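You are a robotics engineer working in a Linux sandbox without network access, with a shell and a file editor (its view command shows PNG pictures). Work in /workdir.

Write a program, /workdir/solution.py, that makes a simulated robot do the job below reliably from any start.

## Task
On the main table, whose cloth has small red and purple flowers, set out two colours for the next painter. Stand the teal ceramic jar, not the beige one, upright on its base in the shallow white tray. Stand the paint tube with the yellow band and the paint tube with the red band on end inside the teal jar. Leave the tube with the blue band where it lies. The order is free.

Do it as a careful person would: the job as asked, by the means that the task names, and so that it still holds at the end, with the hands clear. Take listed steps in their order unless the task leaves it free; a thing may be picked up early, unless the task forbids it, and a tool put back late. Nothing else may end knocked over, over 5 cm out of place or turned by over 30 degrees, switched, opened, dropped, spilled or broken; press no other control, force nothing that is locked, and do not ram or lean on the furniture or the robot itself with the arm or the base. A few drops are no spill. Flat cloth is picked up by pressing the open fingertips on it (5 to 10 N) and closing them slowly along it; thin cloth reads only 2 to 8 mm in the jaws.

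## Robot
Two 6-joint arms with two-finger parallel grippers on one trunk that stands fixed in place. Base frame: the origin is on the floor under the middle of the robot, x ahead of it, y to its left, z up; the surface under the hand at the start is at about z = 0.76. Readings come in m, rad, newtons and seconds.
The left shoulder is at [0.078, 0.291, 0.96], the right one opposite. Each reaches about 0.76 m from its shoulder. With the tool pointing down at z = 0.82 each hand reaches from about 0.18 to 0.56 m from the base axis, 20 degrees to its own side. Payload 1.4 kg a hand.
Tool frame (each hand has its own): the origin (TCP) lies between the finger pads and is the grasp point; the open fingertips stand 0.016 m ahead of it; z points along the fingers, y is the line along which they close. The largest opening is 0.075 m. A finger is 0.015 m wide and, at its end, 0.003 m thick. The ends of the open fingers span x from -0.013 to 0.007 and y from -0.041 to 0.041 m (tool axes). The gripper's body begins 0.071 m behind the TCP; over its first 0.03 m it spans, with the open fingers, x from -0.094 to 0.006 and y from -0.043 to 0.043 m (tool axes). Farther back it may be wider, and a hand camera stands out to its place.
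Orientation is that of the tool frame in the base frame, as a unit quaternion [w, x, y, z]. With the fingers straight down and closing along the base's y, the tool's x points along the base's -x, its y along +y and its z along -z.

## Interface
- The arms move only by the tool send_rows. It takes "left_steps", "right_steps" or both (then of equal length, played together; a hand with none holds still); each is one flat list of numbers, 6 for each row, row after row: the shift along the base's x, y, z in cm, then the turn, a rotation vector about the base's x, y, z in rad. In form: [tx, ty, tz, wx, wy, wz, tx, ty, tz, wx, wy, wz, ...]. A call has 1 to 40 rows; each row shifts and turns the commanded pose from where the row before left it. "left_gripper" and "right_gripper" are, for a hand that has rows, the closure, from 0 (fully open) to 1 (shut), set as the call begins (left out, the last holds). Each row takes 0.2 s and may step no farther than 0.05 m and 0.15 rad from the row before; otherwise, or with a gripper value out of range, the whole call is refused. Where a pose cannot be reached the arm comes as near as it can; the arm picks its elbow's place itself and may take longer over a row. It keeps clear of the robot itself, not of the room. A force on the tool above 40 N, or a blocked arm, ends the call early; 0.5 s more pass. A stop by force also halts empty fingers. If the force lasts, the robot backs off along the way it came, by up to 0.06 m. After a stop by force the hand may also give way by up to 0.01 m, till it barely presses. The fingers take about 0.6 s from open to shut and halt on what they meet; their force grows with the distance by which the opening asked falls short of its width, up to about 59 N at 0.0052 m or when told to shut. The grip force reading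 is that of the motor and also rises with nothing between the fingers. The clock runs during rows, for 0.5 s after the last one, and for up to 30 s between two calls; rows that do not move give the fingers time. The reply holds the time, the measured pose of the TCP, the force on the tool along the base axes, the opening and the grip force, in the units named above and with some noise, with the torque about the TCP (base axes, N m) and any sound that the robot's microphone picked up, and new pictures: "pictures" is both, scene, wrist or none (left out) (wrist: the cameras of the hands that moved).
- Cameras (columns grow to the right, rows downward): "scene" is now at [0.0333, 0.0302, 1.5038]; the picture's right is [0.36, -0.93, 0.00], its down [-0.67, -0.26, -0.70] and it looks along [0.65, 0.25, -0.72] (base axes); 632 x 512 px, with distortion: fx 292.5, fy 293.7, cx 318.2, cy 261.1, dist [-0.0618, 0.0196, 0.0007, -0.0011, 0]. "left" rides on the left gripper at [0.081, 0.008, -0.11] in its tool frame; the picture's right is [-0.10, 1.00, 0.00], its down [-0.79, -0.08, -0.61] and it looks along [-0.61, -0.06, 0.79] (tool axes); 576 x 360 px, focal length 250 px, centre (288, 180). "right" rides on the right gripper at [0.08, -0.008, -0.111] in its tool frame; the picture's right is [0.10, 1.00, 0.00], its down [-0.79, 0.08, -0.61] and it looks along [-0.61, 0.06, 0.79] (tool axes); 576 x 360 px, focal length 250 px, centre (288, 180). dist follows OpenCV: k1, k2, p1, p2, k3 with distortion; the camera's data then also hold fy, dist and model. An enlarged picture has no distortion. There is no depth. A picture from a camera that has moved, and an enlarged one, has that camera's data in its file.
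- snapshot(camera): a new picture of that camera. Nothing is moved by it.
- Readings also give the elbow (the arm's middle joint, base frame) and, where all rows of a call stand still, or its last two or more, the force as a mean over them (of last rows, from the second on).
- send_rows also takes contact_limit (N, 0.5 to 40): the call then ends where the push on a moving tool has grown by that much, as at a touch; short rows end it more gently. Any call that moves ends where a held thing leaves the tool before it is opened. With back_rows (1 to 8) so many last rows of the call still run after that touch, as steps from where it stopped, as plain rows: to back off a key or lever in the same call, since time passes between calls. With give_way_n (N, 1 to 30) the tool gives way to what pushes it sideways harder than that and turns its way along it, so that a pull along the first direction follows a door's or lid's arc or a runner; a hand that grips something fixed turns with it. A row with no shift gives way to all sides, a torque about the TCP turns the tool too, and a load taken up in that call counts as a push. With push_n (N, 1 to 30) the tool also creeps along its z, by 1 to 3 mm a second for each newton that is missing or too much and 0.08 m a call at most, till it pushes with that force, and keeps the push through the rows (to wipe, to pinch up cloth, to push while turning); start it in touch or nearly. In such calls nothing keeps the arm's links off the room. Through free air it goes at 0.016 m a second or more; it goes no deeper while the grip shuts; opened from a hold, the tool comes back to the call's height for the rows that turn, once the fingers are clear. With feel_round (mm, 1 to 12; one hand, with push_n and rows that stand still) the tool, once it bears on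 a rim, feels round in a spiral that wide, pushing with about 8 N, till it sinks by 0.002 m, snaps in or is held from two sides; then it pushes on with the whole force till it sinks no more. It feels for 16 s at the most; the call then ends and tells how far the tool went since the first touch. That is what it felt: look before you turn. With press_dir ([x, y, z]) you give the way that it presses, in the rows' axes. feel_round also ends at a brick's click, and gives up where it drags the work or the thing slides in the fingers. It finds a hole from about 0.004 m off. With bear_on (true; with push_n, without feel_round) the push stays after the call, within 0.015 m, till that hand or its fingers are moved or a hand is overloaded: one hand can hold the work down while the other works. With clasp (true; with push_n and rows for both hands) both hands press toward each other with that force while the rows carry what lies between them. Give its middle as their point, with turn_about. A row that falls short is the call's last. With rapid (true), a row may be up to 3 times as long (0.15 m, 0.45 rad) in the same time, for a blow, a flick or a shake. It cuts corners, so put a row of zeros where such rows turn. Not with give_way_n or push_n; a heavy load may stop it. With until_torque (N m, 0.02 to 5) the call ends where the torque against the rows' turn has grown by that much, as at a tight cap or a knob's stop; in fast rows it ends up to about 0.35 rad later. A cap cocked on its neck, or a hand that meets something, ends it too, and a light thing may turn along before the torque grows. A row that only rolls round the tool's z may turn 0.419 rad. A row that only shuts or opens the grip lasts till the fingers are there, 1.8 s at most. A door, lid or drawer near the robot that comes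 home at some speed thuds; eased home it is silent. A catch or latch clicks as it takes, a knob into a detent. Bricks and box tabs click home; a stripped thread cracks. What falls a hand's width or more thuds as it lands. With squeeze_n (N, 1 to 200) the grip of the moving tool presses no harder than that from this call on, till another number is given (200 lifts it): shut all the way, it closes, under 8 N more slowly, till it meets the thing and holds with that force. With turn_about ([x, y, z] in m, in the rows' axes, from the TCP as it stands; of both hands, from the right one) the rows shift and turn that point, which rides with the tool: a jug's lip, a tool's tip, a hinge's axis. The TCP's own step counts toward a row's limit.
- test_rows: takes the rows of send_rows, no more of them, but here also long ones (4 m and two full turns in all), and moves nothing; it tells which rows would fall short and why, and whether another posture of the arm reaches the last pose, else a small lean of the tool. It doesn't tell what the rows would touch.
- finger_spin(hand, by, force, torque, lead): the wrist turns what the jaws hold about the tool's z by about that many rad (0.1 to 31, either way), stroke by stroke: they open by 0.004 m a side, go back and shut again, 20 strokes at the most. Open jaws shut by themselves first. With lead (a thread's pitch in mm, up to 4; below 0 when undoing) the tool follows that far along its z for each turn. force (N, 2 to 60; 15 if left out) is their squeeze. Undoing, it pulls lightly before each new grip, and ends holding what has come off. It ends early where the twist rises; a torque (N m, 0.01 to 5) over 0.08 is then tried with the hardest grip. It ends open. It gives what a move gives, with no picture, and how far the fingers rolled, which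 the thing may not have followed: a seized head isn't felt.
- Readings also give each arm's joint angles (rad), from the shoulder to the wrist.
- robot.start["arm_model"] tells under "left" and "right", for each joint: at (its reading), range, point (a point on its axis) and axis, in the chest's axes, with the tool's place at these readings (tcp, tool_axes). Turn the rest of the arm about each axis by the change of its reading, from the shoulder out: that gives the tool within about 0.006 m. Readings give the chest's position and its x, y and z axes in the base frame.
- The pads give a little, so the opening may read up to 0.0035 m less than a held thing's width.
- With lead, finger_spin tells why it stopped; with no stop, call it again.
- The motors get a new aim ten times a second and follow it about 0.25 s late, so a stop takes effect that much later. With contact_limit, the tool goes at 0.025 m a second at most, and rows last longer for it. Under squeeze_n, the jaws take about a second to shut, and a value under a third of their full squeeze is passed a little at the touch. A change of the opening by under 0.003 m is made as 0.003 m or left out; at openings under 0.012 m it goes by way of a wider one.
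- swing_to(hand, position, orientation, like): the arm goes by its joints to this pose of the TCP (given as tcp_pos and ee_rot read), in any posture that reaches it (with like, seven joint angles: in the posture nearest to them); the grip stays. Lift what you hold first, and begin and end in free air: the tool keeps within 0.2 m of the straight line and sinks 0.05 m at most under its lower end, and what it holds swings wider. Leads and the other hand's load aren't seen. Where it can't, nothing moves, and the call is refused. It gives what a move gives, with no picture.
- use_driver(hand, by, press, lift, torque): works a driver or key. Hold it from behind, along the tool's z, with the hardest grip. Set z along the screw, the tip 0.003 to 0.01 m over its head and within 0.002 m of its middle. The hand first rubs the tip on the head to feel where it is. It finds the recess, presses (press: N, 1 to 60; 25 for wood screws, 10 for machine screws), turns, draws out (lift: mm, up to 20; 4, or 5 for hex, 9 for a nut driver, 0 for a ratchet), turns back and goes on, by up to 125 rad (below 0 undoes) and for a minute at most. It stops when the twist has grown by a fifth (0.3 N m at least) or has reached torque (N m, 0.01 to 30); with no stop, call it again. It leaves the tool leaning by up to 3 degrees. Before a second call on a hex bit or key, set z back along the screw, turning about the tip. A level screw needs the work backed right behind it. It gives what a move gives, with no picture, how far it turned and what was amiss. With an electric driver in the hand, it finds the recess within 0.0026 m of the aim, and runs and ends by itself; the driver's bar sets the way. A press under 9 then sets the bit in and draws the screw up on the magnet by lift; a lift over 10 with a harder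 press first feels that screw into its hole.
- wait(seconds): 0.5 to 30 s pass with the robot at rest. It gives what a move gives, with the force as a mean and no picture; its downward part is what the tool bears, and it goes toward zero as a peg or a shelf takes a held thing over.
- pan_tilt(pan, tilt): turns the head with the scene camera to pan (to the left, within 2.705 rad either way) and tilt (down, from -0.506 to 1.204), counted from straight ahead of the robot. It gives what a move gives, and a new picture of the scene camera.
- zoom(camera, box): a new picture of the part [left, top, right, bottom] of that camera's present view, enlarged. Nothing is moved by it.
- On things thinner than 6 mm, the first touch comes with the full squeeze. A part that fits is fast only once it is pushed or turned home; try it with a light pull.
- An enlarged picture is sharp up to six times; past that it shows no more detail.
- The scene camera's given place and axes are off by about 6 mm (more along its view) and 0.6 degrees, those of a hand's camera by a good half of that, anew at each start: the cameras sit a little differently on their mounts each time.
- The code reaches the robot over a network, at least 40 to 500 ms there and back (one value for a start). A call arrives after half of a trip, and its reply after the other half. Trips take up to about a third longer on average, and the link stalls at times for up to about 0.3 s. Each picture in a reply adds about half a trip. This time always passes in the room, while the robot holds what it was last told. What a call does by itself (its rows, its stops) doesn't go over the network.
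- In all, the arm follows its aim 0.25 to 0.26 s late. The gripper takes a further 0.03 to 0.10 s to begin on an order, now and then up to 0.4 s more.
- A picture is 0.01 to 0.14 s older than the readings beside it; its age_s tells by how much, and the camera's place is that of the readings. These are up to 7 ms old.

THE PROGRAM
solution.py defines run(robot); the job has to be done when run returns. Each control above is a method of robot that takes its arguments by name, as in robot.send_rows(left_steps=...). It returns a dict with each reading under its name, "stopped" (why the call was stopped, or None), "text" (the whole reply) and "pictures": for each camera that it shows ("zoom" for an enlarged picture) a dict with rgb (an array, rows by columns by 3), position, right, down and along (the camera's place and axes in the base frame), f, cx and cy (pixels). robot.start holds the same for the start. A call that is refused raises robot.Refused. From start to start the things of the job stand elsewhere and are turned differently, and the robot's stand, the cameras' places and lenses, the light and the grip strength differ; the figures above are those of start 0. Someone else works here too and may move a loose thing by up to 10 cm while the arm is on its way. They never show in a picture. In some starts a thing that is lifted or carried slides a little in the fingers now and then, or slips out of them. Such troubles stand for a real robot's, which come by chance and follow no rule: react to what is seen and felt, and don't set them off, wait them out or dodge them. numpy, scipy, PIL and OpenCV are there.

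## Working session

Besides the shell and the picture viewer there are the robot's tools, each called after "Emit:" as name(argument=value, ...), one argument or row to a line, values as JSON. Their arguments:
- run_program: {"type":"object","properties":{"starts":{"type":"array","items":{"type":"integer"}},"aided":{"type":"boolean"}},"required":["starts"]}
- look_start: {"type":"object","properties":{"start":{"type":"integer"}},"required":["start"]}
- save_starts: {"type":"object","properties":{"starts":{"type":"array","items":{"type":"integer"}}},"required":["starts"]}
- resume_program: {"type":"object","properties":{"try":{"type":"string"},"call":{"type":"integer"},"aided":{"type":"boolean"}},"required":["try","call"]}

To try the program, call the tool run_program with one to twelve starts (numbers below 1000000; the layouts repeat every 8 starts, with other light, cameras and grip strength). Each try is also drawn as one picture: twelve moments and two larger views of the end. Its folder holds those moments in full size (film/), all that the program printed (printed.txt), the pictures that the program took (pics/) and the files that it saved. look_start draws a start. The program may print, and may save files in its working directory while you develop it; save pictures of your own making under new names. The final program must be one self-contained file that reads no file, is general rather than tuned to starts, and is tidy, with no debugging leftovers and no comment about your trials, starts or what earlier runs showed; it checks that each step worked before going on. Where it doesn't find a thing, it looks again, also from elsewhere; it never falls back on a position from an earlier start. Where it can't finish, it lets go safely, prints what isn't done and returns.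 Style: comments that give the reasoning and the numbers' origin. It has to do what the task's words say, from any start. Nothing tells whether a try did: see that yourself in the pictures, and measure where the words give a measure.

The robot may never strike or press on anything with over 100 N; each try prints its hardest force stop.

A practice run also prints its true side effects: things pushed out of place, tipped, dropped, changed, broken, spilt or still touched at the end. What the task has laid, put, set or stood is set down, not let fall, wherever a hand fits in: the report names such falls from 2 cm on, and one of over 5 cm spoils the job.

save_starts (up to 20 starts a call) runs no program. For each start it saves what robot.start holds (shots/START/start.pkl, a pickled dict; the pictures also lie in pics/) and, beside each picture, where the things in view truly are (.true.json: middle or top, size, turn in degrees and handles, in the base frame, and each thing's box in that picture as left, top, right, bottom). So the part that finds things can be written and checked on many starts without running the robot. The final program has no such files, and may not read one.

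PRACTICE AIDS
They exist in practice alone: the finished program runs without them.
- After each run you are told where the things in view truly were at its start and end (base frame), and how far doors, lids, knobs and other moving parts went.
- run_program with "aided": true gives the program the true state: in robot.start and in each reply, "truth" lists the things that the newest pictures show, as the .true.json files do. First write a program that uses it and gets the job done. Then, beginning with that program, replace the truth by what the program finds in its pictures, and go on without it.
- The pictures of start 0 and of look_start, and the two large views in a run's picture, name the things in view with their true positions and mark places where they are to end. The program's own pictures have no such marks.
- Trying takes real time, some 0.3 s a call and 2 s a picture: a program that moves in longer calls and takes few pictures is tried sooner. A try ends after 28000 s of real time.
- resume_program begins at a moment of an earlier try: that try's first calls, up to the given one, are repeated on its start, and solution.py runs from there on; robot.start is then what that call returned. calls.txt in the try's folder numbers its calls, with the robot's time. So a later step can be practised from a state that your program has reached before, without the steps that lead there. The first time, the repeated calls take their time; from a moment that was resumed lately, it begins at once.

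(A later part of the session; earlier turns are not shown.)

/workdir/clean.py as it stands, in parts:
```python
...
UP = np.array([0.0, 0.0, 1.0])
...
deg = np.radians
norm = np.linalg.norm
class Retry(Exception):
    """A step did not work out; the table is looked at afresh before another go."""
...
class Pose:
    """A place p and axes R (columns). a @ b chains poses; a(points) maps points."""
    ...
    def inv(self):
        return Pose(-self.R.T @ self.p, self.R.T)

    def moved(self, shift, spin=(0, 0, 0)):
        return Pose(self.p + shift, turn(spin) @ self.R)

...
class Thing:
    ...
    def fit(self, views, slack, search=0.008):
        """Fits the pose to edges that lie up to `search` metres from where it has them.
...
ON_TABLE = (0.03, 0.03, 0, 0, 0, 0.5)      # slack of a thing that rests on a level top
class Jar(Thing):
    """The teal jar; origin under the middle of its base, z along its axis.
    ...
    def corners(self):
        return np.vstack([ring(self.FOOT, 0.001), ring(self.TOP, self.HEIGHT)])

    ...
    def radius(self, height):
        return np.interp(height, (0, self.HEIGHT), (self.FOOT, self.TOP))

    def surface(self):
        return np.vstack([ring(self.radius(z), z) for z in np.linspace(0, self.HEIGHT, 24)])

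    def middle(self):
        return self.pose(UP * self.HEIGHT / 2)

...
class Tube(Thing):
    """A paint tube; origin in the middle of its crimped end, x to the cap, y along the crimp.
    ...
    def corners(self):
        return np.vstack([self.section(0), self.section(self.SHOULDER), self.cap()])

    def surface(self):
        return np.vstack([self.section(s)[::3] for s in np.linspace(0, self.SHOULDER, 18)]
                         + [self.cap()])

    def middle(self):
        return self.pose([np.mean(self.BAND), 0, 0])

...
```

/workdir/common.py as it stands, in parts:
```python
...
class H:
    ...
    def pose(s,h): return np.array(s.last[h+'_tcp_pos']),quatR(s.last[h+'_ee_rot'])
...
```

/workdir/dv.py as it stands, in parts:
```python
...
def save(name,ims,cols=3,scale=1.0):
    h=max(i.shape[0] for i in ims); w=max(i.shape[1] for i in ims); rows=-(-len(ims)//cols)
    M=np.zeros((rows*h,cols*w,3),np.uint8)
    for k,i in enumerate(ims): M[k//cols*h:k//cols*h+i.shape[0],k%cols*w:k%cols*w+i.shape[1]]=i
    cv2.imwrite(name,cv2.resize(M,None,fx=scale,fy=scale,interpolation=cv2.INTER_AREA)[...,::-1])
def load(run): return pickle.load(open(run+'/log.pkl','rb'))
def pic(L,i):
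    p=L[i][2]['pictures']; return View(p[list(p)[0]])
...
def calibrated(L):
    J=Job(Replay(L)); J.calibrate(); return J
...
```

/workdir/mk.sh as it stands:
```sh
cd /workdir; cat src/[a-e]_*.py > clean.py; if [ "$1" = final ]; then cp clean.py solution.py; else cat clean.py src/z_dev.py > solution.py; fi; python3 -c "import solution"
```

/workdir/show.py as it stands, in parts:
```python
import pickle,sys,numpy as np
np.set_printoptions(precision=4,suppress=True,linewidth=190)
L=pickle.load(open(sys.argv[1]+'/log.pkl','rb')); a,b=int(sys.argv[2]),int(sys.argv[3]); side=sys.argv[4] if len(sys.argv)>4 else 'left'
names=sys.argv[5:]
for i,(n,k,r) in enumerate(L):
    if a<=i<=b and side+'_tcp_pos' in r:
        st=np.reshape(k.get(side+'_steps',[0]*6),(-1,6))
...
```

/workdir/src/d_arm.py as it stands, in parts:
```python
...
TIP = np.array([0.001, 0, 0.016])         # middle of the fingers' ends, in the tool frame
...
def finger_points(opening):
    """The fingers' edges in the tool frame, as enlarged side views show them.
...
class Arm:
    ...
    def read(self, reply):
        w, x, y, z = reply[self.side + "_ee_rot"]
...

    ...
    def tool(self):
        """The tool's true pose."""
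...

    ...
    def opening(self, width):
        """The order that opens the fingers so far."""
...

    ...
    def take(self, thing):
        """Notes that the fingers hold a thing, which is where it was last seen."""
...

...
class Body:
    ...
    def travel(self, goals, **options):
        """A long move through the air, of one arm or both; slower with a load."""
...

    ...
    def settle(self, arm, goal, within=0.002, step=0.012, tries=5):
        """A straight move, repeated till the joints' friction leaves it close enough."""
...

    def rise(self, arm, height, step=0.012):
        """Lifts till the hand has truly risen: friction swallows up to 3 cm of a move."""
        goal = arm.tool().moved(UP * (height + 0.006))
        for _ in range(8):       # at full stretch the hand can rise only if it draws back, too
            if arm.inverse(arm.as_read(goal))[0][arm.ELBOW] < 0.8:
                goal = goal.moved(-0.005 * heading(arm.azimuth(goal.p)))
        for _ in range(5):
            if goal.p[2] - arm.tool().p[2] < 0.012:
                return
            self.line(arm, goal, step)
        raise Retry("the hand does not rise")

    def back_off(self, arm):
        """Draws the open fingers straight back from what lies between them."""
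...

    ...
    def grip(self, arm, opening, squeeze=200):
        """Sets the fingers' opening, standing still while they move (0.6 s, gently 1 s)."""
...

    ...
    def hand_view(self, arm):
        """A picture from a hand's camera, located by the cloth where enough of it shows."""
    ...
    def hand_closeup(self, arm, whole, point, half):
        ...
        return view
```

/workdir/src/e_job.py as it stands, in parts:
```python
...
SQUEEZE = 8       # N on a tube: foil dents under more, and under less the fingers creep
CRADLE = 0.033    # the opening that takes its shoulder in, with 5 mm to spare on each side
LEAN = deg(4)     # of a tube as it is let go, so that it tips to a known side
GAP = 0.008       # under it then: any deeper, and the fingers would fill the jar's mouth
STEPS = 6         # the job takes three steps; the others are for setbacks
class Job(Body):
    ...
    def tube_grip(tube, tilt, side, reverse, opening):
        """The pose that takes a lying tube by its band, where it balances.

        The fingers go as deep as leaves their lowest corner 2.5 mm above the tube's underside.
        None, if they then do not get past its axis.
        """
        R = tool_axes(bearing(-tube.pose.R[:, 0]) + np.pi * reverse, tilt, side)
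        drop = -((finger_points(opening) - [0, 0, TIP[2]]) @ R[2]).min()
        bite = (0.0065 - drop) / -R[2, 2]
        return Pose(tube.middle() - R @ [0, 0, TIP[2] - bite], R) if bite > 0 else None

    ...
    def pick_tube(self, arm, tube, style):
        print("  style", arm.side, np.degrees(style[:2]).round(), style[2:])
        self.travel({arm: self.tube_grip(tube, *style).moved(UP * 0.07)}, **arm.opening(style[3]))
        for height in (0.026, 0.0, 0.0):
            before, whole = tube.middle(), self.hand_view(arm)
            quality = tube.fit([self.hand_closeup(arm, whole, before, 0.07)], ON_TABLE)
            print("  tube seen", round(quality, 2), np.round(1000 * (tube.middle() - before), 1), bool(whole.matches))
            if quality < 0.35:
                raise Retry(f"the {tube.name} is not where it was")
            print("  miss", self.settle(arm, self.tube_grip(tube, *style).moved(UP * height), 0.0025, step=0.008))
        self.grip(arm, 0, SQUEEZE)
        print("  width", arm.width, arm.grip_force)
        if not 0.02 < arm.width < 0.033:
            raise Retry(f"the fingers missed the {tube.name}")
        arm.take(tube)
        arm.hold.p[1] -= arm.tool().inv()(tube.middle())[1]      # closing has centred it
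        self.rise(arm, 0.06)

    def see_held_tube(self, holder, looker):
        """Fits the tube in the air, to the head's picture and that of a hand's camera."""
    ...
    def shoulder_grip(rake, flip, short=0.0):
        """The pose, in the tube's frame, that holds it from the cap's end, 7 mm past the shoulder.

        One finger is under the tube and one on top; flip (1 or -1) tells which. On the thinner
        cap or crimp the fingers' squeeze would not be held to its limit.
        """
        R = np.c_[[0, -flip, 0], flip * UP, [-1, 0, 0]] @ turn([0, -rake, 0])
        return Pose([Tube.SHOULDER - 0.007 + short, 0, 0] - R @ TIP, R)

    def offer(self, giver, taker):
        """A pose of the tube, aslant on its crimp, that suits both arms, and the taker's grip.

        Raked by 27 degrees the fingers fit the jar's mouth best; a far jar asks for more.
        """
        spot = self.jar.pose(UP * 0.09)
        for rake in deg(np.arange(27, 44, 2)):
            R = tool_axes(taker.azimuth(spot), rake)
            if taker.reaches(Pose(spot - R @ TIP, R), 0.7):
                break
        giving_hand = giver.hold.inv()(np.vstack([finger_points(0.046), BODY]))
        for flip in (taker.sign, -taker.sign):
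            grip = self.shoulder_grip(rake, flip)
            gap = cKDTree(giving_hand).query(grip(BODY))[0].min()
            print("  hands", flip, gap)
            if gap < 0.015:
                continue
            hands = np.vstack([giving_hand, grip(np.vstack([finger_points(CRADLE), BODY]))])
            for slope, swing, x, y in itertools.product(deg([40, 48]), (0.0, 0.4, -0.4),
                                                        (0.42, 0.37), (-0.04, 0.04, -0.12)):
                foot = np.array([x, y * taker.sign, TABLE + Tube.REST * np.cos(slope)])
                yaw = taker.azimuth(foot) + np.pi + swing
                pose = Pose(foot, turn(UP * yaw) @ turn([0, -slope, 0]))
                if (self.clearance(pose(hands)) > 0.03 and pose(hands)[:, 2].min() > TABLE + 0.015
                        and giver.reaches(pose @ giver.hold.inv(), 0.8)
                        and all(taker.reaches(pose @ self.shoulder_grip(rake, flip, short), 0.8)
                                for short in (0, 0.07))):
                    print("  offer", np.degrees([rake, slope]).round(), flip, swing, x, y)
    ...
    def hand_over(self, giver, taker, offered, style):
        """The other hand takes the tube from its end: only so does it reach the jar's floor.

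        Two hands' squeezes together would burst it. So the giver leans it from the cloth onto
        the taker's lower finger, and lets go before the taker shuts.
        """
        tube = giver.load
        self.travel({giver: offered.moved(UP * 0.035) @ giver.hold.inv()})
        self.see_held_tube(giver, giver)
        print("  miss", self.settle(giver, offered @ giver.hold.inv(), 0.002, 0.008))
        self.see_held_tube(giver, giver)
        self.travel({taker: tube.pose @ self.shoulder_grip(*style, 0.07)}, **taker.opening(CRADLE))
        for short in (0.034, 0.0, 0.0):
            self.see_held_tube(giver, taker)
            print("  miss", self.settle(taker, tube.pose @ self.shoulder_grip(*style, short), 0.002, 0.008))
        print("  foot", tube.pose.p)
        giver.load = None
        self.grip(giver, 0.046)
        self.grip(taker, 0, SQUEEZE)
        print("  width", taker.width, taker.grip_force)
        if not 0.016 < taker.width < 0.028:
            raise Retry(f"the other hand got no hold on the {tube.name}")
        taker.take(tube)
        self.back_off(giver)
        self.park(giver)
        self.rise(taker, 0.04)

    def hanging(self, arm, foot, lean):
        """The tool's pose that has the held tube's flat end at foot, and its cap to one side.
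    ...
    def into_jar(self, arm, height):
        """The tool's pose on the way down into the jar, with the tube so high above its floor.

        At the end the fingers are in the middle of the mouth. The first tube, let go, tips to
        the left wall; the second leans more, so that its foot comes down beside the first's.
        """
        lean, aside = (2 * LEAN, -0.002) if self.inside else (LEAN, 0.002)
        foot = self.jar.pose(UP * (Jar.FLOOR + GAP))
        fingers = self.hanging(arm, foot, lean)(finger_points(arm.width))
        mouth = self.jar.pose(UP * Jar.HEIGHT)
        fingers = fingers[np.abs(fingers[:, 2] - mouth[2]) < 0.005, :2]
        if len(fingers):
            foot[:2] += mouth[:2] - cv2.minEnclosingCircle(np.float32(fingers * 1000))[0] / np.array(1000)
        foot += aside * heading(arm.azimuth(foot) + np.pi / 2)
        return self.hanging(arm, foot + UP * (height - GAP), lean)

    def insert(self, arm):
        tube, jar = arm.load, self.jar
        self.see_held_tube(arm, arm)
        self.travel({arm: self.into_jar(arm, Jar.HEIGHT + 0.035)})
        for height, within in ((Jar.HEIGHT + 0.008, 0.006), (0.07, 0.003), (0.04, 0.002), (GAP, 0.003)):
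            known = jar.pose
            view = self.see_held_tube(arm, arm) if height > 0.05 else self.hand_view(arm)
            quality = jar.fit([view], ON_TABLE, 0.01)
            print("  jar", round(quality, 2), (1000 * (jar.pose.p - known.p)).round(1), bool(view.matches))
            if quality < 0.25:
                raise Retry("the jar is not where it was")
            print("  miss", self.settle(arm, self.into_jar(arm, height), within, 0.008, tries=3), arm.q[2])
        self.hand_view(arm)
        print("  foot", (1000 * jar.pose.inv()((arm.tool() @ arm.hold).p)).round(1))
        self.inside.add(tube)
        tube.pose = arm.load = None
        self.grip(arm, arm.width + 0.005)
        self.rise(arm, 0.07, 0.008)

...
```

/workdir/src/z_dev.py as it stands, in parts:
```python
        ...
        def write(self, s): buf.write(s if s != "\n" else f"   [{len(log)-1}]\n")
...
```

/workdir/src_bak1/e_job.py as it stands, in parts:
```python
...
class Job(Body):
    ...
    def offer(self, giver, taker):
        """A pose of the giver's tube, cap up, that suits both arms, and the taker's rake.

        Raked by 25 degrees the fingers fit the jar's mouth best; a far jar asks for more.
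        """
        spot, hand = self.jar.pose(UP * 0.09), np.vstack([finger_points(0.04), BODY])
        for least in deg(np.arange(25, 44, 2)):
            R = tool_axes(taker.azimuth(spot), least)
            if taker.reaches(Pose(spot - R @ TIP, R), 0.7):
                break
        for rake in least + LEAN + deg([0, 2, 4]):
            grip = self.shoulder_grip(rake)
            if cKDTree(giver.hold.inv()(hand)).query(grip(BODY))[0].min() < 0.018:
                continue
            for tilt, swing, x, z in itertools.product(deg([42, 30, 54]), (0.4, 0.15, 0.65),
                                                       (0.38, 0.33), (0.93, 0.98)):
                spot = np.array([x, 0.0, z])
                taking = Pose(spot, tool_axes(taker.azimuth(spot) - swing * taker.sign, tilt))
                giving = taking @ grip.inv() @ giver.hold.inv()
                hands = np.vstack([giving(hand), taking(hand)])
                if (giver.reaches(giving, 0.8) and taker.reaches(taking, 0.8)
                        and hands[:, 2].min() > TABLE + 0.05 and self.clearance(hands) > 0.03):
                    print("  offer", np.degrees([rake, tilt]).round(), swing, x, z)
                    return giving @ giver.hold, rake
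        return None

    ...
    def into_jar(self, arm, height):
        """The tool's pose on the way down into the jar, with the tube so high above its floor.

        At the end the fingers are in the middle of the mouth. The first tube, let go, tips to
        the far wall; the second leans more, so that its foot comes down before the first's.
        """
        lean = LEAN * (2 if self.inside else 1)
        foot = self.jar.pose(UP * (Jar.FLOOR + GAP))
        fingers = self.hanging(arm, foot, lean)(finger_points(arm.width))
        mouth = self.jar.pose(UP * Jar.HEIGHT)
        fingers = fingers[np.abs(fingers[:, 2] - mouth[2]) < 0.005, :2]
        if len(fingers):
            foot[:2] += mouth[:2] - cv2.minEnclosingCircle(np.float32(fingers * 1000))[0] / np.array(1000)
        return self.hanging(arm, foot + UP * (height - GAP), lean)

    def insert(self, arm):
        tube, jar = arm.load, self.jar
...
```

View /workdir/m.png

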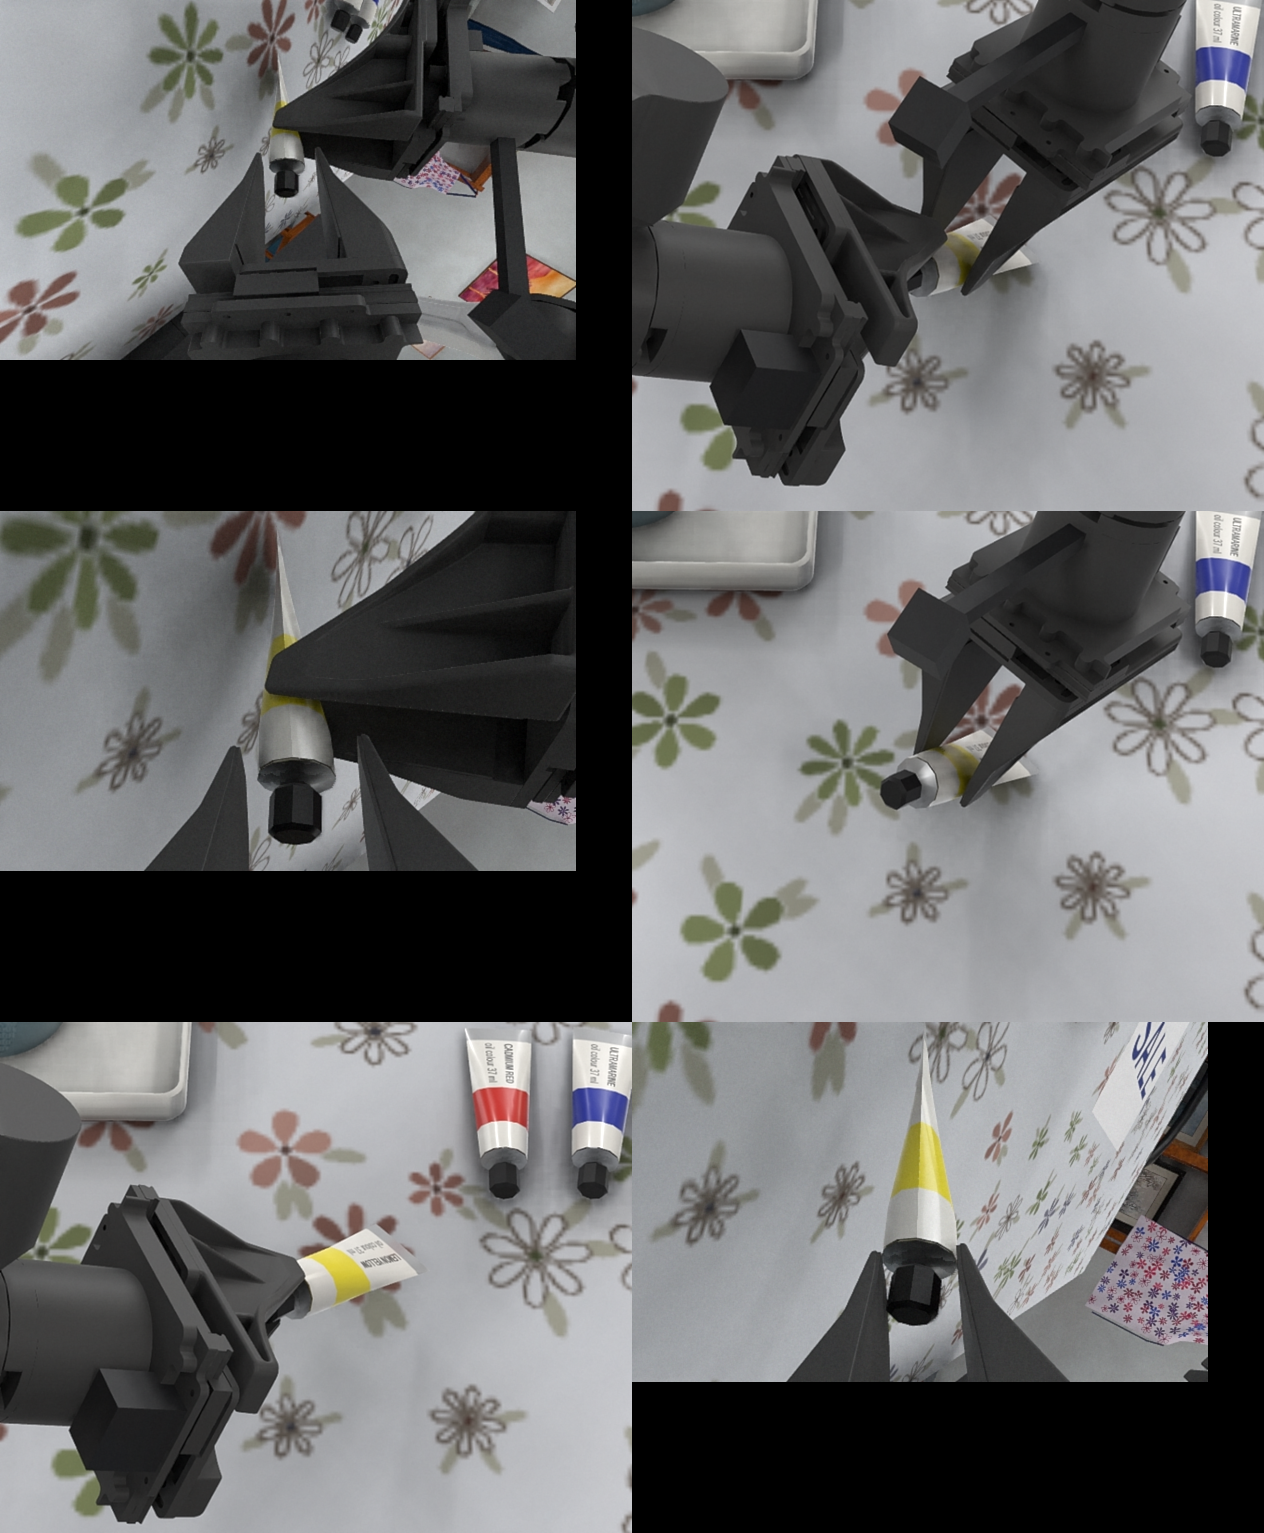

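```bash
cd /workdir && python3 show.py runs/044_start2 195 207 right red; python3 show.py runs/044_start2 66 71 right yellow; python3 show.py runs/041_start3 66 71 right;  python3 show.py runs/041_start3 89 92 right; cat > solution.py <<'EOF'
import numpy as np, cv2
def run(robot):
    ims=[]
    for k in range(4):
        ims.append(robot.zoom(camera="right", box=[208,80,368,180])["pictures"]["zoom"]["rgb"])
        r=robot.send_rows(right_steps=[0,0,0.8,0,0,0]*2)
        print(r["right_tcp_pos"], r["right_width"], r["right_finger_force"], r["stopped"])
    cv2.imwrite("slip.png", np.vstack([np.hstack(ims[:2]),np.hstack(ims[2:])])[...,::-1])
EOF
```

```text
196 7 [  0.   -1.3 -27.1  -0.2   0.3   0.8] [ 0.5091 -0.0987  0.7794] [0.7, -0.7, 1.0] 0.0433 0.0 [0.407 1.056 1.021 0.902 1.623 0.38 ] [([0.518, -0.1, 0.771], 0), ([0.74, -0.28, 0.767], 0)] 
197 2 [ 0.6 -0.6  1.6  0.1 -0.4  0.2] [ 0.5092 -0.0983  0.7786] [-6.2, -3.0, 1.2] 0.0433 0.0 [0.407 1.056 1.023 0.897 1.625 0.377] [([0.518, -0.1, 0.771], 0), ([0.74, -0.28, 0.767], 0)] 
198 2 [ 0.5 -0.9  2.1  0.2 -0.2  0. ] [ 0.5097 -0.0996  0.7772] [4.9, 1.9, 0.9] 0.0431 0.0 [0.405 1.054 1.031 0.887 1.625 0.377] [([0.518, -0.1, 0.771], 0), ([0.74, -0.28, 0.767], 0)] 
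199 2 [ 0.2  0.   3.1  0.1 -0.1  0.2] [ 0.5098 -0.0998  0.7773] [4.6, 2.6, -0.5] 0.0433 0.0 [0.405 1.054 1.031 0.887 1.623 0.374] [([0.518, -0.1, 0.771], 0), ([0.74, -0.28, 0.767], 0)] 
200 2 [ 0.1  0.2  3.   0.  -0.1  0. ] [ 0.5089 -0.1004  0.7777] [5.3, 3.1, -1.1] 0.0433 0.1 [0.405 1.045 1.049 0.876 1.623 0.372] [([0.518, -0.1, 0.771], 0), ([0.74, -0.28, 0.767], 0)] 
203 2 [ 1.9 -0.4  4.1  0.2 -0.1 -0.2] [ 0.5071 -0.1016  0.7791] [1.0, 0.2, -1.7] 0.0433 0.0 [0.403 1.044 1.045 0.888 1.621 0.372] [([0.518, -0.1, 0.771], 0), ([0.74, -0.28, 0.767], 0)] 
204 2 [ 2.6  0.5  2.1  0.2 -0.4 -0.1] [ 0.5103 -0.1003  0.7835] [7.6, 3.9, -2.2] 0.0433 0.2 [0.403 1.04  1.035 0.892 1.623 0.372] [([0.518, -0.1, 0.771], 0), ([0.74, -0.28, 0.767], 0)] 
205 6 [0. 0. 0. 0. 0. 0.] [ 0.5114 -0.1007  0.7846] [1.2, 1.1, 0.9] 0.0265 5.7 [0.401 1.04  1.03  0.897 1.621 0.37 ] [([0.518, -0.099, 0.772], 1), ([0.74, -0.28, 0.767], 0)] 
206 10 [-1.   0.1 65.8 -0.1  0.1  0. ] [ 0.5097 -0.0997  0.8147] [1.3, 0.3, 0.1] 0.0015 0.1 [0.405 1.012 0.962 1.    1.623 0.37 ] [([0.516, -0.1, 0.772], 0), ([0.74, -0.28, 0.767], 0)] stopped in row 5 (right hand): the held thing left the tool;
207 1 [0. 0. 0. 0. 0. 0.] [ 0.5101 -0.1007  0.8144] [-3.7, -0.8, -0.2] 0.0 42.0 [0.403 1.012 0.962 1.    1.623 0.37 ] [([0.516, -0.1, 0.772], 0), ([0.74, -0.28, 0.767], 0)] 
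66 11 [ -0.4  -0.7 -25.9   0.    0.1   0.8] [ 0.5093 -0.0516  0.7809] [-8.2, -2.8, 0.6] 0.044 0.1 [0.49  1.166 0.801 0.998 1.611 0.321] [([0.518, -0.05, 0.771], 0)] 
69 6 [0. 0. 0. 0. 0. 0.] [ 0.5096 -0.052   0.7802] [-3.4, -2.4, 0.7] 0.0266 8.9 [0.49  1.169 0.794 1.002 1.609 0.319] [([0.519, -0.05, 0.772], 0)] 
70 10 [-12.5  -7.   66.1  -0.   -0.    0. ] [ 0.4923 -0.0614  0.8285] [2.6, 1.2, -2.0] 0.0266 9.3 [0.489 1.056 0.822 1.122 1.609 0.318] [([0.501, -0.059, 0.819], 2)] 
71 4 [ 3.8  1.9 17.8  1.  -1.9 -0. ] [ 0.498  -0.0582  0.8508] [5.4, 2.0, -1.7] 0.0266 8.9 [0.489 1.014 0.817 1.124 1.609 0.318] [([0.507, -0.056, 0.842], 1)] 
67 6 [ 0.  0.  0. -0. -0. -0.] [ 0.5085 -0.0494  0.7783] [-2.1, -1.2, 2.0] 0.0265 8.6 [0.499 1.15  0.841 0.96  1.625 0.342]  
68 6 [-8.3 -4.6 66.1 -0.   0.  -0. ] [ 0.4959 -0.0572  0.8274] [-0.3, -0.8, -2.8] 0.0265 8.4 [0.497 1.061 0.817 1.105 1.627 0.337]  
69 2 [ 3.4  2.7 17.1  0.8 -1.6 -0.3] [ 0.4998 -0.0547  0.8445] [0.0, -0.5, -2.9] 0.0265 8.2 [0.499 1.035 0.799 1.119 1.628 0.339]  
70 35 [-112.6   34.4   46.8   42.4   71.4  -56.8] [ 0.3897 -0.0153  0.8917] [-6.7, -0.1, 0.9] 0.0079 0.0 [0.33  0.838 1.47  0.998 0.572 1.276]  stopped in row 30 (right hand): the held thing left the tool
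71 1 [0. 0. 0. 0. 0. 0.] [ 0.3897 -0.015   0.8919] [-2.0, 0.0, 0.2] 0.0 0.1 [0.33  0.836 1.47  0.998 0.572 1.278]  
90 6 [ 0.  0.  0. -0. -0. -0.] [0.4058 0.0588 0.778 ] [1.0, 0.1, 0.4] 0.0265 8.6 [ 0.805  1.054  1.03   0.874  1.45  -0.482]  
91 6 [ 0.4  0.4 66.1 -0.   0.   0. ] [0.4045 0.0568 0.8334] [-0.2, -0.1, 0.0] 0.0085 0.0 [ 0.803  1.016  0.88   1.086  1.449 -0.483]  stopped in row 6 (right hand): the held thing left the tool;
92 1 [0. 0. 0. 0. 0. 0.] [0.4045 0.0567 0.8334] [-1.3, -0.5, -0.5] 0.0 0.1 [ 0.803  1.016  0.88   1.086  1.449 -0.483]  
```

Emit:
resume_program(
  try="runs/044_start2",
  call=205,
)

```text
start 2: the program ran to its end; ended at 354 s after 8 calls; force stops 0; side effects: none; picture: runs/045_start2/film.png
truly, at the start (base frame, m): brush jar middle [0.78, 0.16, 0.825], turned 90.0 degrees; white paint tray top [0.58, 0.16, 0.763], turned 90.0 degrees; lemon yellow paint tube middle [0.518, -0.05, 0.771], turned -174.0 degrees; cadmium red paint tube middle [0.518, -0.1, 0.771], turned 178.0 degrees; ultramarine paint tube middle [0.518, -0.15, 0.771], turned 170.0 degrees; paint tray middle [0.58, 0.16, 0.772], turned 90.0 degrees; drawing pencil middle [0.52, -0.34, 0.764], turned 110.0 degrees
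truly, at the end (base frame, m): brush jar middle [0.584, 0.162, 0.829], turned 88.0 degrees; white paint tray top [0.58, 0.16, 0.763], turned 90.0 degrees; lemon yellow paint tube middle [0.606, 0.168, 0.819], turned 57.0 degrees; brush jar top [0.584, 0.162, 0.768], turned 88.0 degrees; cadmium red paint tube middle [0.516, -0.1, 0.772], turned 178.0 degrees; ultramarine paint tube middle [0.518, -0.15, 0.771], turned 170.0 degrees; silk flower sprig middle [0.72, -0.05, 0.78], turned 100.0 degrees; drawing pencil middle [0.52, -0.34, 0.764], turned 110.0 degrees; paint tray middle [0.58, 0.16, 0.772], turned 90.0 degrees; red ink pad middle [0.74, -0.28, 0.767], turned 90.0 degrees; price card middle [0.68, -0.44, 0.76], turned 90.0 degrees; sold stamp middle [0.88, -0.3, 0.796], turned 90.0 degrees; price card middle [0.78, -0.44, 0.76], turned 90.0 degrees
[0.51, -0.1003, 0.7971] 0.009 0.1 stopped in row 2 (right hand): the held thing left the tool; the commanded pose is now the measured one
[0.5068, -0.1015, 0.8027] 0.0 42.4 None
[0.5071, -0.1017, 0.8205] 0.0 42.6 None
[0.5076, -0.1016, 0.8358] 0.0 42.4 None
```

```bash
cd /workdir && python3 - <<'EOF'
s=open('src/d_arm.py').read()
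s=s.replace('''    def rise(self, arm, height, step=0.012):''','''    def home_in(self, arm, aim, within, rounds=5):
        """Moves to the pose that aim() takes from a new picture, till one shows it reached.

        The joints have play, so the readings alone do not tell where a small move has ended.
        """
        for _ in range(rounds):
            goal = aim()
            print("  off", (1000 * (arm.tool().p - goal.p)).round(1))
            if norm(goal.p - arm.tool().p) < within:
                return
            self.settle(arm, goal, 0.8 * within, 0.008)
        if norm(aim().p - arm.tool().p) > 2 * within:
            raise Retry("the hand does not get to its place")

    def rise(self, arm, height, step=0.012):''')
open('src/d_arm.py','w').write(s)

s=open('src/e_job.py').read()
a=s.index('        for height in (0.026, 0.0, 0.0):'); b=s.index('        self.grip(arm, 0, SQUEEZE)\n        print("  width", arm.width, arm.grip_force)\n        if not 0.02')
s=s[:a]+'''
        def aim():
            before, whole = tube.middle(), self.hand_view(arm)
            quality = tube.fit([self.hand_closeup(arm, whole, before, 0.07)], ON_TABLE)
            print("  tube seen", round(quality, 2), np.round(1000 * (tube.middle() - before), 1), bool(whole.matches))
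            if quality < 0.35:
                raise Retry(f"the {tube.name} is not where it was")
            return self.tube_grip(tube, *style)

        self.settle(arm, aim().moved(UP * 0.026), 0.0025, 0.008)
        self.home_in(arm, aim, 0.002)
'''+s[b:]
s=s.replace("bite = (0.0065 - drop)","bite = (0.007 - drop)").replace("lowest corner 2.5 mm above the tube's underside","lowest corner 2 mm above the tube's underside")
s=s.replace('''7 mm past the shoulder.''','''12 mm past the shoulder.''')
s=s.replace('''        return Pose([Tube.SHOULDER - 0.007 + short, 0, 0] - R @ TIP, R)''','''        # The hand is so high that the lower finger all but touches the shoulder.
        return Pose([Tube.SHOULDER - 0.012 + short, 0, CRADLE / 2 - Tube.RADIUS - 0.001] - R @ TIP, R)''')
s=s.replace('''itertools.product(deg([40, 48]), (0.0, 0.4, -0.4),
                                                        (0.42, 0.37), (-0.04, 0.04, -0.12))''','''itertools.product(deg([28, 36]), (0.0, 0.4, -0.4),
                                                        (0.42, 0.37), (-0.04, 0.04, -0.12))''')
a=s.index('        self.see_held_tube(giver, giver)\n        print("  miss"'); b=s.index('        print("  foot", tube.pose.p)')
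s=s[:a]+'''
        def lean():
            self.see_held_tube(giver, giver)
            return offered @ giver.hold.inv()

        def cradle(short=0.0):
            self.see_held_tube(giver, taker)
            return tube.pose @ self.shoulder_grip(*style, short)

        self.home_in(giver, lean, 0.002)
        self.travel({taker: tube.pose @ self.shoulder_grip(*style, 0.07)}, **taker.opening(CRADLE))
        self.settle(taker, cradle(0.038), 0.002, 0.008)
        self.home_in(taker, cradle, 0.002)
'''+s[b:]
s=s.replace("GAP = 0.008 ","GAP = 0.010 ")
s=s.replace('''        taker.take(tube)
        self.back_off(giver)''','''        taker.take(tube)
        print("  rest", self.see_held_tube(taker, taker) and "", (1000 * taker.hold([Tube.SHOULDER, 0, 0])).round(1))
        self.back_off(giver)''')
s=s.replace('''        self.inside.add(tube)
''','''        print("  hold", (1000 * arm.hold([Tube.SHOULDER, 0, 0])).round(1), arm.hold.R[:, 0])
        self.inside.add(tube)
''')
open('src/e_job.py','w').write(s)
EOF
bash mk.sh; python3 t33.py; cat > t34.py <<'EOF'
from dv import *
import io,contextlib,time
L=load('runs/041_start2')
with contextlib.redirect_stdout(io.StringIO()): J=calibrated(L)
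taker,giver=J.arms
J.jar.pose=Pose([0.58,0.16,0.763]); tube=J.tubes[0]
# margins of the fingers in the jar
for rake in (21,24,27,30,33):
  for inside in (set(),{1}):
    J.inside=inside
    g=J.shoulder_grip(deg(rake),1); g.p[2]=0; taker.hold=g.inv(); taker.width=0.022
    P=J.into_jar(taker,GAP); f=J.jar.pose.inv()(P(finger_points(0.027))); f=f[f[:,2]<0.133]
    t=J.jar.pose.inv()((P@taker.hold)(tube.surface()))
    m=lambda f:(np.interp(f[:,2],(0,.131),(.0355,.043))-0.003-norm(f[:,:2],axis=1)).min()*1000
    print(rake,len(inside),round(m(f),1),round(m(t),1),(J.jar.pose.inv()((P@taker.hold).p)*1000).round(1), (P@taker.hold).R[:,0])
EOF
python3 t34.py
```

```text
0.008505557693705961 (np.float64(0.20943951023931956), np.float64(0.0), False, 0.044)
  hands 1 0.029640912569315798
  offer [27. 28.] 1 0.0 0.42 -0.04
0.02186131477355957
[0.5569 0.8817 1.3387 0.9752 1.3684 1.308 ] [ 0.6009  0.6197  2.6089 -1.1234  0.9638 -1.6595] [ 0.5562  0.3467  2.8681 -1.0929  0.9256 -1.688 ]
  hands 1 0.0037202275354252176
  hands -1 0.0037202275354252176
0.004340171813964844
  hands 1 0.002212138851132467
  hands -1 0.002212138851132467
0.004078865051269531
0.008497115993275897 (np.float64(0.20943951023931956), np.float64(0.0), False, 0.044)
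  hands 1 0.02964091256931602
  offer [27. 28.] 1 0.0 0.42 -0.04
0.019610881805419922
[0.5569 0.8817 1.3387 0.9752 1.3684 1.308 ] [ 0.6009  0.6197  2.6089 -1.1234  0.9638 -1.6595] [ 0.5562  0.3467  2.8681 -1.0929  0.9256 -1.688 ]
  hands 1 0.0037202275354255646
  hands -1 0.003720227535425564
0.004395008087158203
  hands 1 0.002212138851132295
  hands -1 0.002212138851132297
0.0042362213134765625
[-2.5831 -1.5359  0.4    -1.5359  0.0349 -2.0595] [3.0194 2.0595 3.0543 1.5359 3.1067 2.0595]
21 0 -1.6 13.7 [-1.1 -7.7 14. ] [-0.0144  0.0766  0.997 ]
21 1 0.7 0.7 [  1.1 -22.6  14. ] [0.0084 0.1431 0.9897]
24 0 0.8 10.6 [ 2.9 -7.4 14. ] [0.0189 0.0671 0.9976]
24 1 0.7 1.8 [ -0.5 -22.2  14. ] [0.0414 0.1329 0.9903]
27 0 3.0 6.2 [  6.5 -10.   14. ] [0.0191 0.0671 0.9976]
27 1 -0.7 -1.4 [  3.1 -23.7  14. ] [0.0415 0.1328 0.9903]
30 0 0.5 3.8 [  8.9 -10.6  14. ] [0.0191 0.0671 0.9976]
30 1 -0.6 -3.2 [  5.6 -24.3  14. ] [0.0415 0.1328 0.9903]
33 0 1.8 -0.5 [ 13.1 -11.9  14. ] [0.0191 0.0671 0.9976]
33 1 -2.1 -6.8 [  9.5 -25.8  14. ] [0.0416 0.1328 0.9903]
```

```bash
cd /workdir && python3 - <<'EOF'
s=open('src/e_job.py').read()
a=s.index('        lean, aside = '); b=s.index('    def insert(self, arm):')
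s=s[:a]+'''        lean = LEAN * (2 if self.inside else 1)
        foot = self.jar.pose(UP * (Jar.FLOOR + GAP))
        points = np.vstack([finger_points(arm.width + 0.005), arm.hold(arm.load.corners())])
        points = self.hanging(arm, foot, lean)(points) - self.jar.pose.p
        points = points[points[:, 2] < Jar.HEIGHT + 0.003]
        shifts = np.array(list(itertools.product(*[np.arange(-0.025, 0.025, 0.001)] * 2, [0])))
        excess = norm((points + shifts[:, None])[..., :2], axis=2) - self.jar.radius(points[:, 2])
        return self.hanging(arm, foot + shifts[excess.max(1).argmin()] + UP * (height - GAP), lean)

'''+s[b:]
s=s.replace("GAP = 0.010 ","GAP = 0.012 ").replace("LEAN = deg(4) ","LEAN = deg(5) ")
s=s.replace("deg(np.arange(27, 44, 2))","deg(np.arange(25, 44, 2))").replace("Raked by 27","Raked by 25")
open('src/e_job.py','w').write(s)
EOF
bash mk.sh; sed -i 's/taker.width=0.022/taker.width=0.022; taker.load=tube/' t34.py; python3 t34.py
```

```text
21 0 4.2 7.2 [  3. -13.  16.] [-0.0089  0.0934  0.9956]
21 1 3.3 0.6 [ -1. -24.  16.] [0.0195 0.1758 0.9842]
24 0 3.5 7.8 [  3. -12.  16.] [0.0243 0.0837 0.9962]
24 1 2.6 1.0 [ -2. -24.  16.] [0.0524 0.1656 0.9848]
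27 0 3.6 5.7 [  5. -13.  16.] [0.0244 0.0837 0.9962]
27 1 1.5 0.1 [  0. -24.  16.] [0.0522 0.1656 0.9848]
30 0 3.4 2.9 [  7. -15.  16.] [0.0246 0.0836 0.9962]
30 1 1.6 -1.9 [  4. -24.  16.] [0.0518 0.1657 0.9848]
33 0 1.0 1.1 [ 10. -14.  16.] [0.0243 0.0837 0.9962]
33 1 -2.1 -2.7 [  4. -25.  16.] [0.0521 0.1656 0.9848]
```

Emit:
run_program(
  starts=[2,6],
  aided=true,
)

```text
start 2: the program ran to its end; ended at 83 s after 53 calls; force stops 0; side effects: none; picture: runs/046_start2/film.png
truly, at the start (base frame, m): brush jar middle [0.78, 0.16, 0.825], turned 90.0 degrees; white paint tray top [0.58, 0.16, 0.763], turned 90.0 degrees; lemon yellow paint tube middle [0.518, -0.05, 0.771], turned -174.0 degrees; cadmium red paint tube middle [0.518, -0.1, 0.771], turned 178.0 degrees; ultramarine paint tube middle [0.518, -0.15, 0.771], turned 170.0 degrees; paint tray middle [0.58, 0.16, 0.772], turned 90.0 degrees; drawing pencil middle [0.52, -0.34, 0.764], turned 110.0 degrees
truly, at the end (base frame, m): brush jar middle [0.78, 0.16, 0.825], turned 90.0 degrees; white paint tray top [0.58, 0.16, 0.763], turned 90.0 degrees; lemon yellow paint tube middle [0.518, -0.05, 0.771], turned -174.0 degrees; cadmium red paint tube middle [0.518, -0.1, 0.771], turned 178.0 degrees; drawing pencil middle [0.52, -0.34, 0.764], turned 110.0 degrees; paper sign middle [0.54, -0.64, 0.76], its own corners [[0.658, -0.501, 0.76], [0.448, -0.483, 0.76], [0.422, -0.779, 0.76], [0.632, -0.797, 0.76]], 100% lying open
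Setback: the jar is out of reach   [25]
Setback: the jar is out of reach   [33]
Setback: the jar is out of reach   [38]
Setback: the jar is out of reach   [43]
Setback: the jar is out of reach   [48]
Setback: the jar is out of reach   [53]
Not done   [53]

start 6: the program ran to its end; ended at 546 s after 347 calls; force stops 0; side effects: none; picture: runs/046_start6/film.png
truly, at the start (base frame, m): brush jar middle [0.78, 0.16, 0.825], turned 90.0 degrees; white paint tray top [0.58, 0.16, 0.763], turned 90.0 degrees; lemon yellow paint tube middle [0.518, -0.05, 0.771], turned -174.0 degrees; brush jar top [0.78, 0.16, 0.764], turned 90.0 degrees; cadmium red paint tube middle [0.518, -0.1, 0.771], turned 178.0 degrees; ultramarine paint tube middle [0.518, -0.149, 0.771], turned 170.0 degrees; paint tray middle [0.58, 0.16, 0.772], turned 90.0 degrees; drawing pencil middle [0.52, -0.34, 0.764], turned 110.0 degrees; silk flower sprig middle [0.72, -0.05, 0.78], turned 100.0 degrees
truly, at the end (base frame, m): brush jar middle [0.587, 0.159, 0.829], turned 73.0 degrees; white paint tray top [0.58, 0.16, 0.763], turned 90.0 degrees; lemon yellow paint tube middle [0.592, 0.174, 0.815], turned 91.0 degrees; cadmium red paint tube middle [0.588, 0.154, 0.817], turned 119.0 degrees; drawing pencil middle [0.52, -0.34, 0.764], turned 110.0 degrees; paper sign middle [0.54, -0.64, 0.76], its own corners [[0.658, -0.501, 0.76], [0.449, -0.483, 0.76], [0.423, -0.779, 0.76], [0.632, -0.797, 0.76]], 100% lying open
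Setback: a move ended early (stopped in row 10 (left hand): the held thing left the tool; the commanded pose is now the measured one)   [276]
Setback: the red tube is not to be seen   [301]
Setback: the red tube is not to be seen   [324]
Setback: the red tube is not to be seen   [347]
Not done   [347]
```

```bash
cd /workdir && for s in 2 6; do grep -v -E "route|survey|peek|in air|tube seen" runs/046_start$s/out.txt | cut -c1-120 | sed -n 4,90p | tr -s ' ' | paste -sd'|' ; done
```

```text
 tilt 70.0 0.0125 [21]| jar seen 0.94 [-9.7 2.5 0.9] False 1.491 [23]| tilt 73.0 0.0101 [23]| jar seen 0.91 [-16.7 11.2 -5.8] False 0.578 [25]|Setback: the jar is out of reach [25]| recover left None 0.0449 [0.7585 0.2059 0.9272] [26]| recover right None 0.075 [ 0.2521 -0.4717 0.9986] [26]|Setback: the jar is out of reach [33]| recover left None 0.0449 [0.254 0.4709 0.9983] [34]| recover right None 0.075 [ 0.2516 -0.4712 0.9986] [34]|Setback: the jar is out of reach [38]| recover left None 0.0449 [0.2538 0.4709 0.9982] [39]| recover right None 0.075 [ 0.2515 -0.471 0.9983] [39]|Setback: the jar is out of reach [43]| recover left None 0.0449 [0.2535 0.4708 0.998 ] [44]| recover right None 0.075 [ 0.2515 -0.471 0.9983] [44]|Setback: the jar is out of reach [48]| recover left None 0.0449 [0.2534 0.4708 0.9979] [49]| recover right None 0.075 [ 0.2515 -0.471 0.9983] [49]|Setback: the jar is out of reach [53]|Not done [53]
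 tilt 67.0 0.0152 [21]| jar seen 0.97 [-4.1 -1.4 2.7] False 1.482 [23]| tilt 68.0 0.0142 [23]| jar seen 0.85 [-0.1 -1.4 -1.4] False 0.559 [25]| tilt 68.0 0.0142 [25]| jar seen 0.91 [-0. -1.6 0.4] False 0.571 [27]| miss [ -0.6 2.6 -31.8] [27]| jar seen 0.96 [ 0.2 -1.8 -0.3] False 0.661 [31]| miss [-1.8 3.5 4.9] [31]| width 0.0087 58.1 [32]| held 0.99 [ 4. 1. -0. 37. -107. 0.] 0.0081 [36]| head 0.73 [-7. 1. 0. 3. 26. -0.] [0.7371 0.1811 0.8228] [-0.0784 -0.0525 0.9955] [37]| held 1.0 [-0. -1. -0. -6. 4. -0.] 0.0081 [40]| head 0.72 [-2. -0. 3. 12. 22. 0.] [0.569 0.1711 0.8238] [ 0.0109 -0.0046 0.9999] [41]| tray 0.8 [0.5682 0.1713 0.76 ] [41]| down [ 1. -1. 1. -6. -7. 3.] [45]| style right [12. 0.] (False, 0.044) [53]| off [-0.6 -1.3 27.2] [59]| off [-0.2 -0.6 -1. ] [62]| width 0.0255 5.3 [63]| hands 1 0.028722994507304554 [65]| offer [25. 28.] 1 0.0 0.42 -0.04 [65]| off [ 2.4 -3.5 22.5] [69]| off [-1.1 1.4 1.5] [77]| off [-3.4 1.7 -3.4] [85]| off [-0. 0.1 -4.4] [93]| off [-0.9 1.3 2.5] [98]| off [-24.8 21.4 18.3] [112]| off [ 4.3 3.3 -0.6] [118]| off [4.9 3.5 0.9] [123]| off [-4.3 -5.7 -2.3] [130]| off [ 2.5 -0.2 0.1] [138]| foot [ 0.4345 -0.0245 0.7723] [143]| width 0.0227 7.5 [145]| rest [-2.4 -0.1 12.6] [148]| jar 0.57 [0.3 0.1 0. ] True [159]| miss 0.0018008846372133238 0.766 [160]| jar 0.51 [-0.1 -0.2 0. ] True [163]| miss 0.00099940192875571 0.745 [164]| jar 0.52 [ 0.2 -0.1 0. ] True [165]| miss 0.003077419995938341 0.737 [168]| jar 0.51 [-0.5 -0. 0. ] True [169]| miss 0.0017668887122477247 0.698 [172]| foot [12.1 -0.6 17.5] [173]| hold [-4.9 -0.2 15.1] [-0.3087 0.0592 -0.9493] [173]| style right [12. 0.] (False, 0.044) [184]| off [-0.9 1.1 24.6] [191]| off [-1.5 0. -2.7] [198]| off [-0.7 0.6 0.1] [201]| width 0.0252 6.9 [202]| hands 1 0.03175242620814376 [204]| offer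 [25. 28.] 1 0.0 0.42 -0.04 [204]| off [ 3.4 -3.1 26.6] [208]| off [0.7 1.7 1.9] [216]| off [-0.8 1. 0.3] [220]| off [-22.5 21.5 18.7] [231]| off [2.3 3.5 1.9] [236]| off [2.9 0.9 1. ] [242]| off [-4.5 -7.1 -0.2] [247]| off [ 0.9 -0.4 -0.7] [255]| foot [ 0.4193 -0.0381 0.7653] [255]| width 0.0238 4.4 [257]| rest [-2.6 -0.7 5.9] [260]| jar 0.79 [ 0.2 -0.2 0. ] True [271]| miss 0.002190336594296001 0.787 [272]| jar 0.7 [-0.2 0.9 0. ] True [275]| stopped stopped in row 10 (left hand): the held thing left the tool; the commanded pose is now the measured one [276|Setback: a move ended early (stopped in row 10 (left hand): the held thing left the tool; the commanded pose is now the | recover left red tube 0.0 [0.5786 0.1637 0.9407] [277]| recover right None 0.0462 [ 0.2529 -0.4695 1. ] [277]|Setback: the red tube is not to be seen [301]| recover left None 0.075 [0.2495 0.4716 0.9992] [302]| recover right None 0.0462 [ 0.2534 -0.4709 0.9997] [302]|Setback: the red tube is not to be seen [324]| recover left None 0.075 [0.2491 0.4711 0.9991] [325]| recover right None 0.0462 [ 0.2524 -0.4711 0.9992] [325]|Setback: the red tube is not to be seen [347]|Not done [347]
```

```bash
cd /workdir && ls -d runs/04[5-9]* && sed -n '/off \[ 3.4/,/Setback/p' runs/046_start6/out.txt | grep -v route | cut -c1-130; python3 show.py runs/046_start6 268 277 left paint\ tube | cut -c1-330; python3 - <<'EOF'
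from dv import *
L=load('runs/046_start6')
ims=[pic(L,i).rgb for i in (245,247,273,275)]
save('m.png',ims,2,1.0)
EOF
```

```text
runs/045_start2
runs/046_start2
runs/046_start6
  off [ 3.4 -3.1 26.6]   [208]
  in air 0.71 [ 0.1 -0.2 -0.3] [-0.4 -0.1 -0. ] True 0.0252   [216]
  off [0.7 1.7 1.9]   [216]
  in air 0.71 [-0.1 -0.   0.1] [ 0.1 -0.1 -0.1] True 0.0252   [220]
  off [-0.8  1.   0.3]   [220]
  in air 0.64 [-5.3 -4.2 -0.4] [ 5.9 -4.7 -9. ] True 0.0252   [224]
  in air 0.61 [0.9 0.5 1.8] [-5.3  4.8  4.3] True 0.0252   [231]
  off [-22.5  21.5  18.7]   [231]
  in air 0.53 [ 2.1  2.3 -1.8] [ 4.9 -2.9  1.5] True 0.0252   [236]
  off [2.3 3.5 1.9]   [236]
  in air 0.5 [ 1.3  0.  -0.8] [ 2.  -2.1  0.6] True 0.0252   [242]
  off [2.9 0.9 1. ]   [242]
  in air 0.48 [-4.1 -2.6  3.7] [-12.1  11.2   0.8] True 0.0252   [247]
  off [-4.5 -7.1 -0.2]   [247]
  in air 0.56 [ 5.   5.1 -1.6] [ 6.4 -5.6  2.8] True 0.0252   [255]
  off [ 0.9 -0.4 -0.7]   [255]
  foot [ 0.4193 -0.0381  0.7653]   [255]
  width 0.0238 4.4   [257]
  in air 0.66 [ 2.7  0.9 -2. ] [ 4.8 -0.9 -2.8] True 0.0238   [260]
  rest  [-2.6 -0.7  5.9]   [260]
  in air 0.82 [-2.8 -2.6  1.2] [-6.1  5.1  0.7] True 0.0238   [266]
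  in air 0.74 [-2.8 -0.2 -2.1] [0.9 3.8 0.3] True 0.0238   [271]
  jar 0.79 [ 0.2 -0.2  0. ] True   [271]
  miss 0.002190336594296001 0.787   [272]
  in air 0.74 [-0.1  0.4  0.3] [ 0.3 -0.1 -0.7] True 0.0238   [275]
  jar 0.7 [-0.2  0.9  0. ] True   [275]
  stopped stopped in row 10 (left hand): the held thing left the tool; the commanded pose is now the measured one   [276]
Setback: a move ended early (stopped in row 10 (left hand): the held thing left the tool; the commanded pose is now the measured o
268 11 [ 12.2  20.5 -27.7  -1.9   5.5  12.1] [0.5711 0.1562 1.0225] [2.0, -0.7, 1.4] 0.0238 5.0 [0.222 0.667 0.853 0.988 1.403 0.009] [([0.592, 0.172, 0.814], 111), ([0.58, 0.147, 0.984], 95), ([0.518, -0.149, 0.771], 0)] 
272 11 [ 12.   -0.7 -25.6   0.5   2.2   1. ] [0.5827 0.1556 0.9991] [-2.8, 0.4, -0.2] 0.0238 4.4 [0.22  0.752 0.787 1.002 1.412 0.021] [([0.592, 0.172, 0.814], 111), ([0.591, 0.147, 0.96], 96), ([0.518, -0.149, 0.771], 0)] 
276 15 [  5.1  -0.1 -70.9   0.3   2.1  -0. ] [0.5896 0.1549 0.9448] [-0.1, -0.3, 0.3] 0.0 10.6 [0.218 0.773 0.962 0.831 1.415 0.03 ] [([0.592, 0.174, 0.815], 110), ([0.588, 0.154, 0.817], 104), ([0.518, -0.149, 0.771], 0)] stopped in row 10 (left hand): the held thing left the tool;
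277 1 [0. 0. 0. 0. 0. 0.] [0.5896 0.1548 0.9447] [0.7, -0.3, 0.0] 0.0 10.8 [0.218 0.773 0.962 0.831 1.415 0.03 ] [([0.592, 0.174, 0.815], 110), ([0.588, 0.154, 0.817], 104), ([0.518, -0.149, 0.771], 0)] 
```

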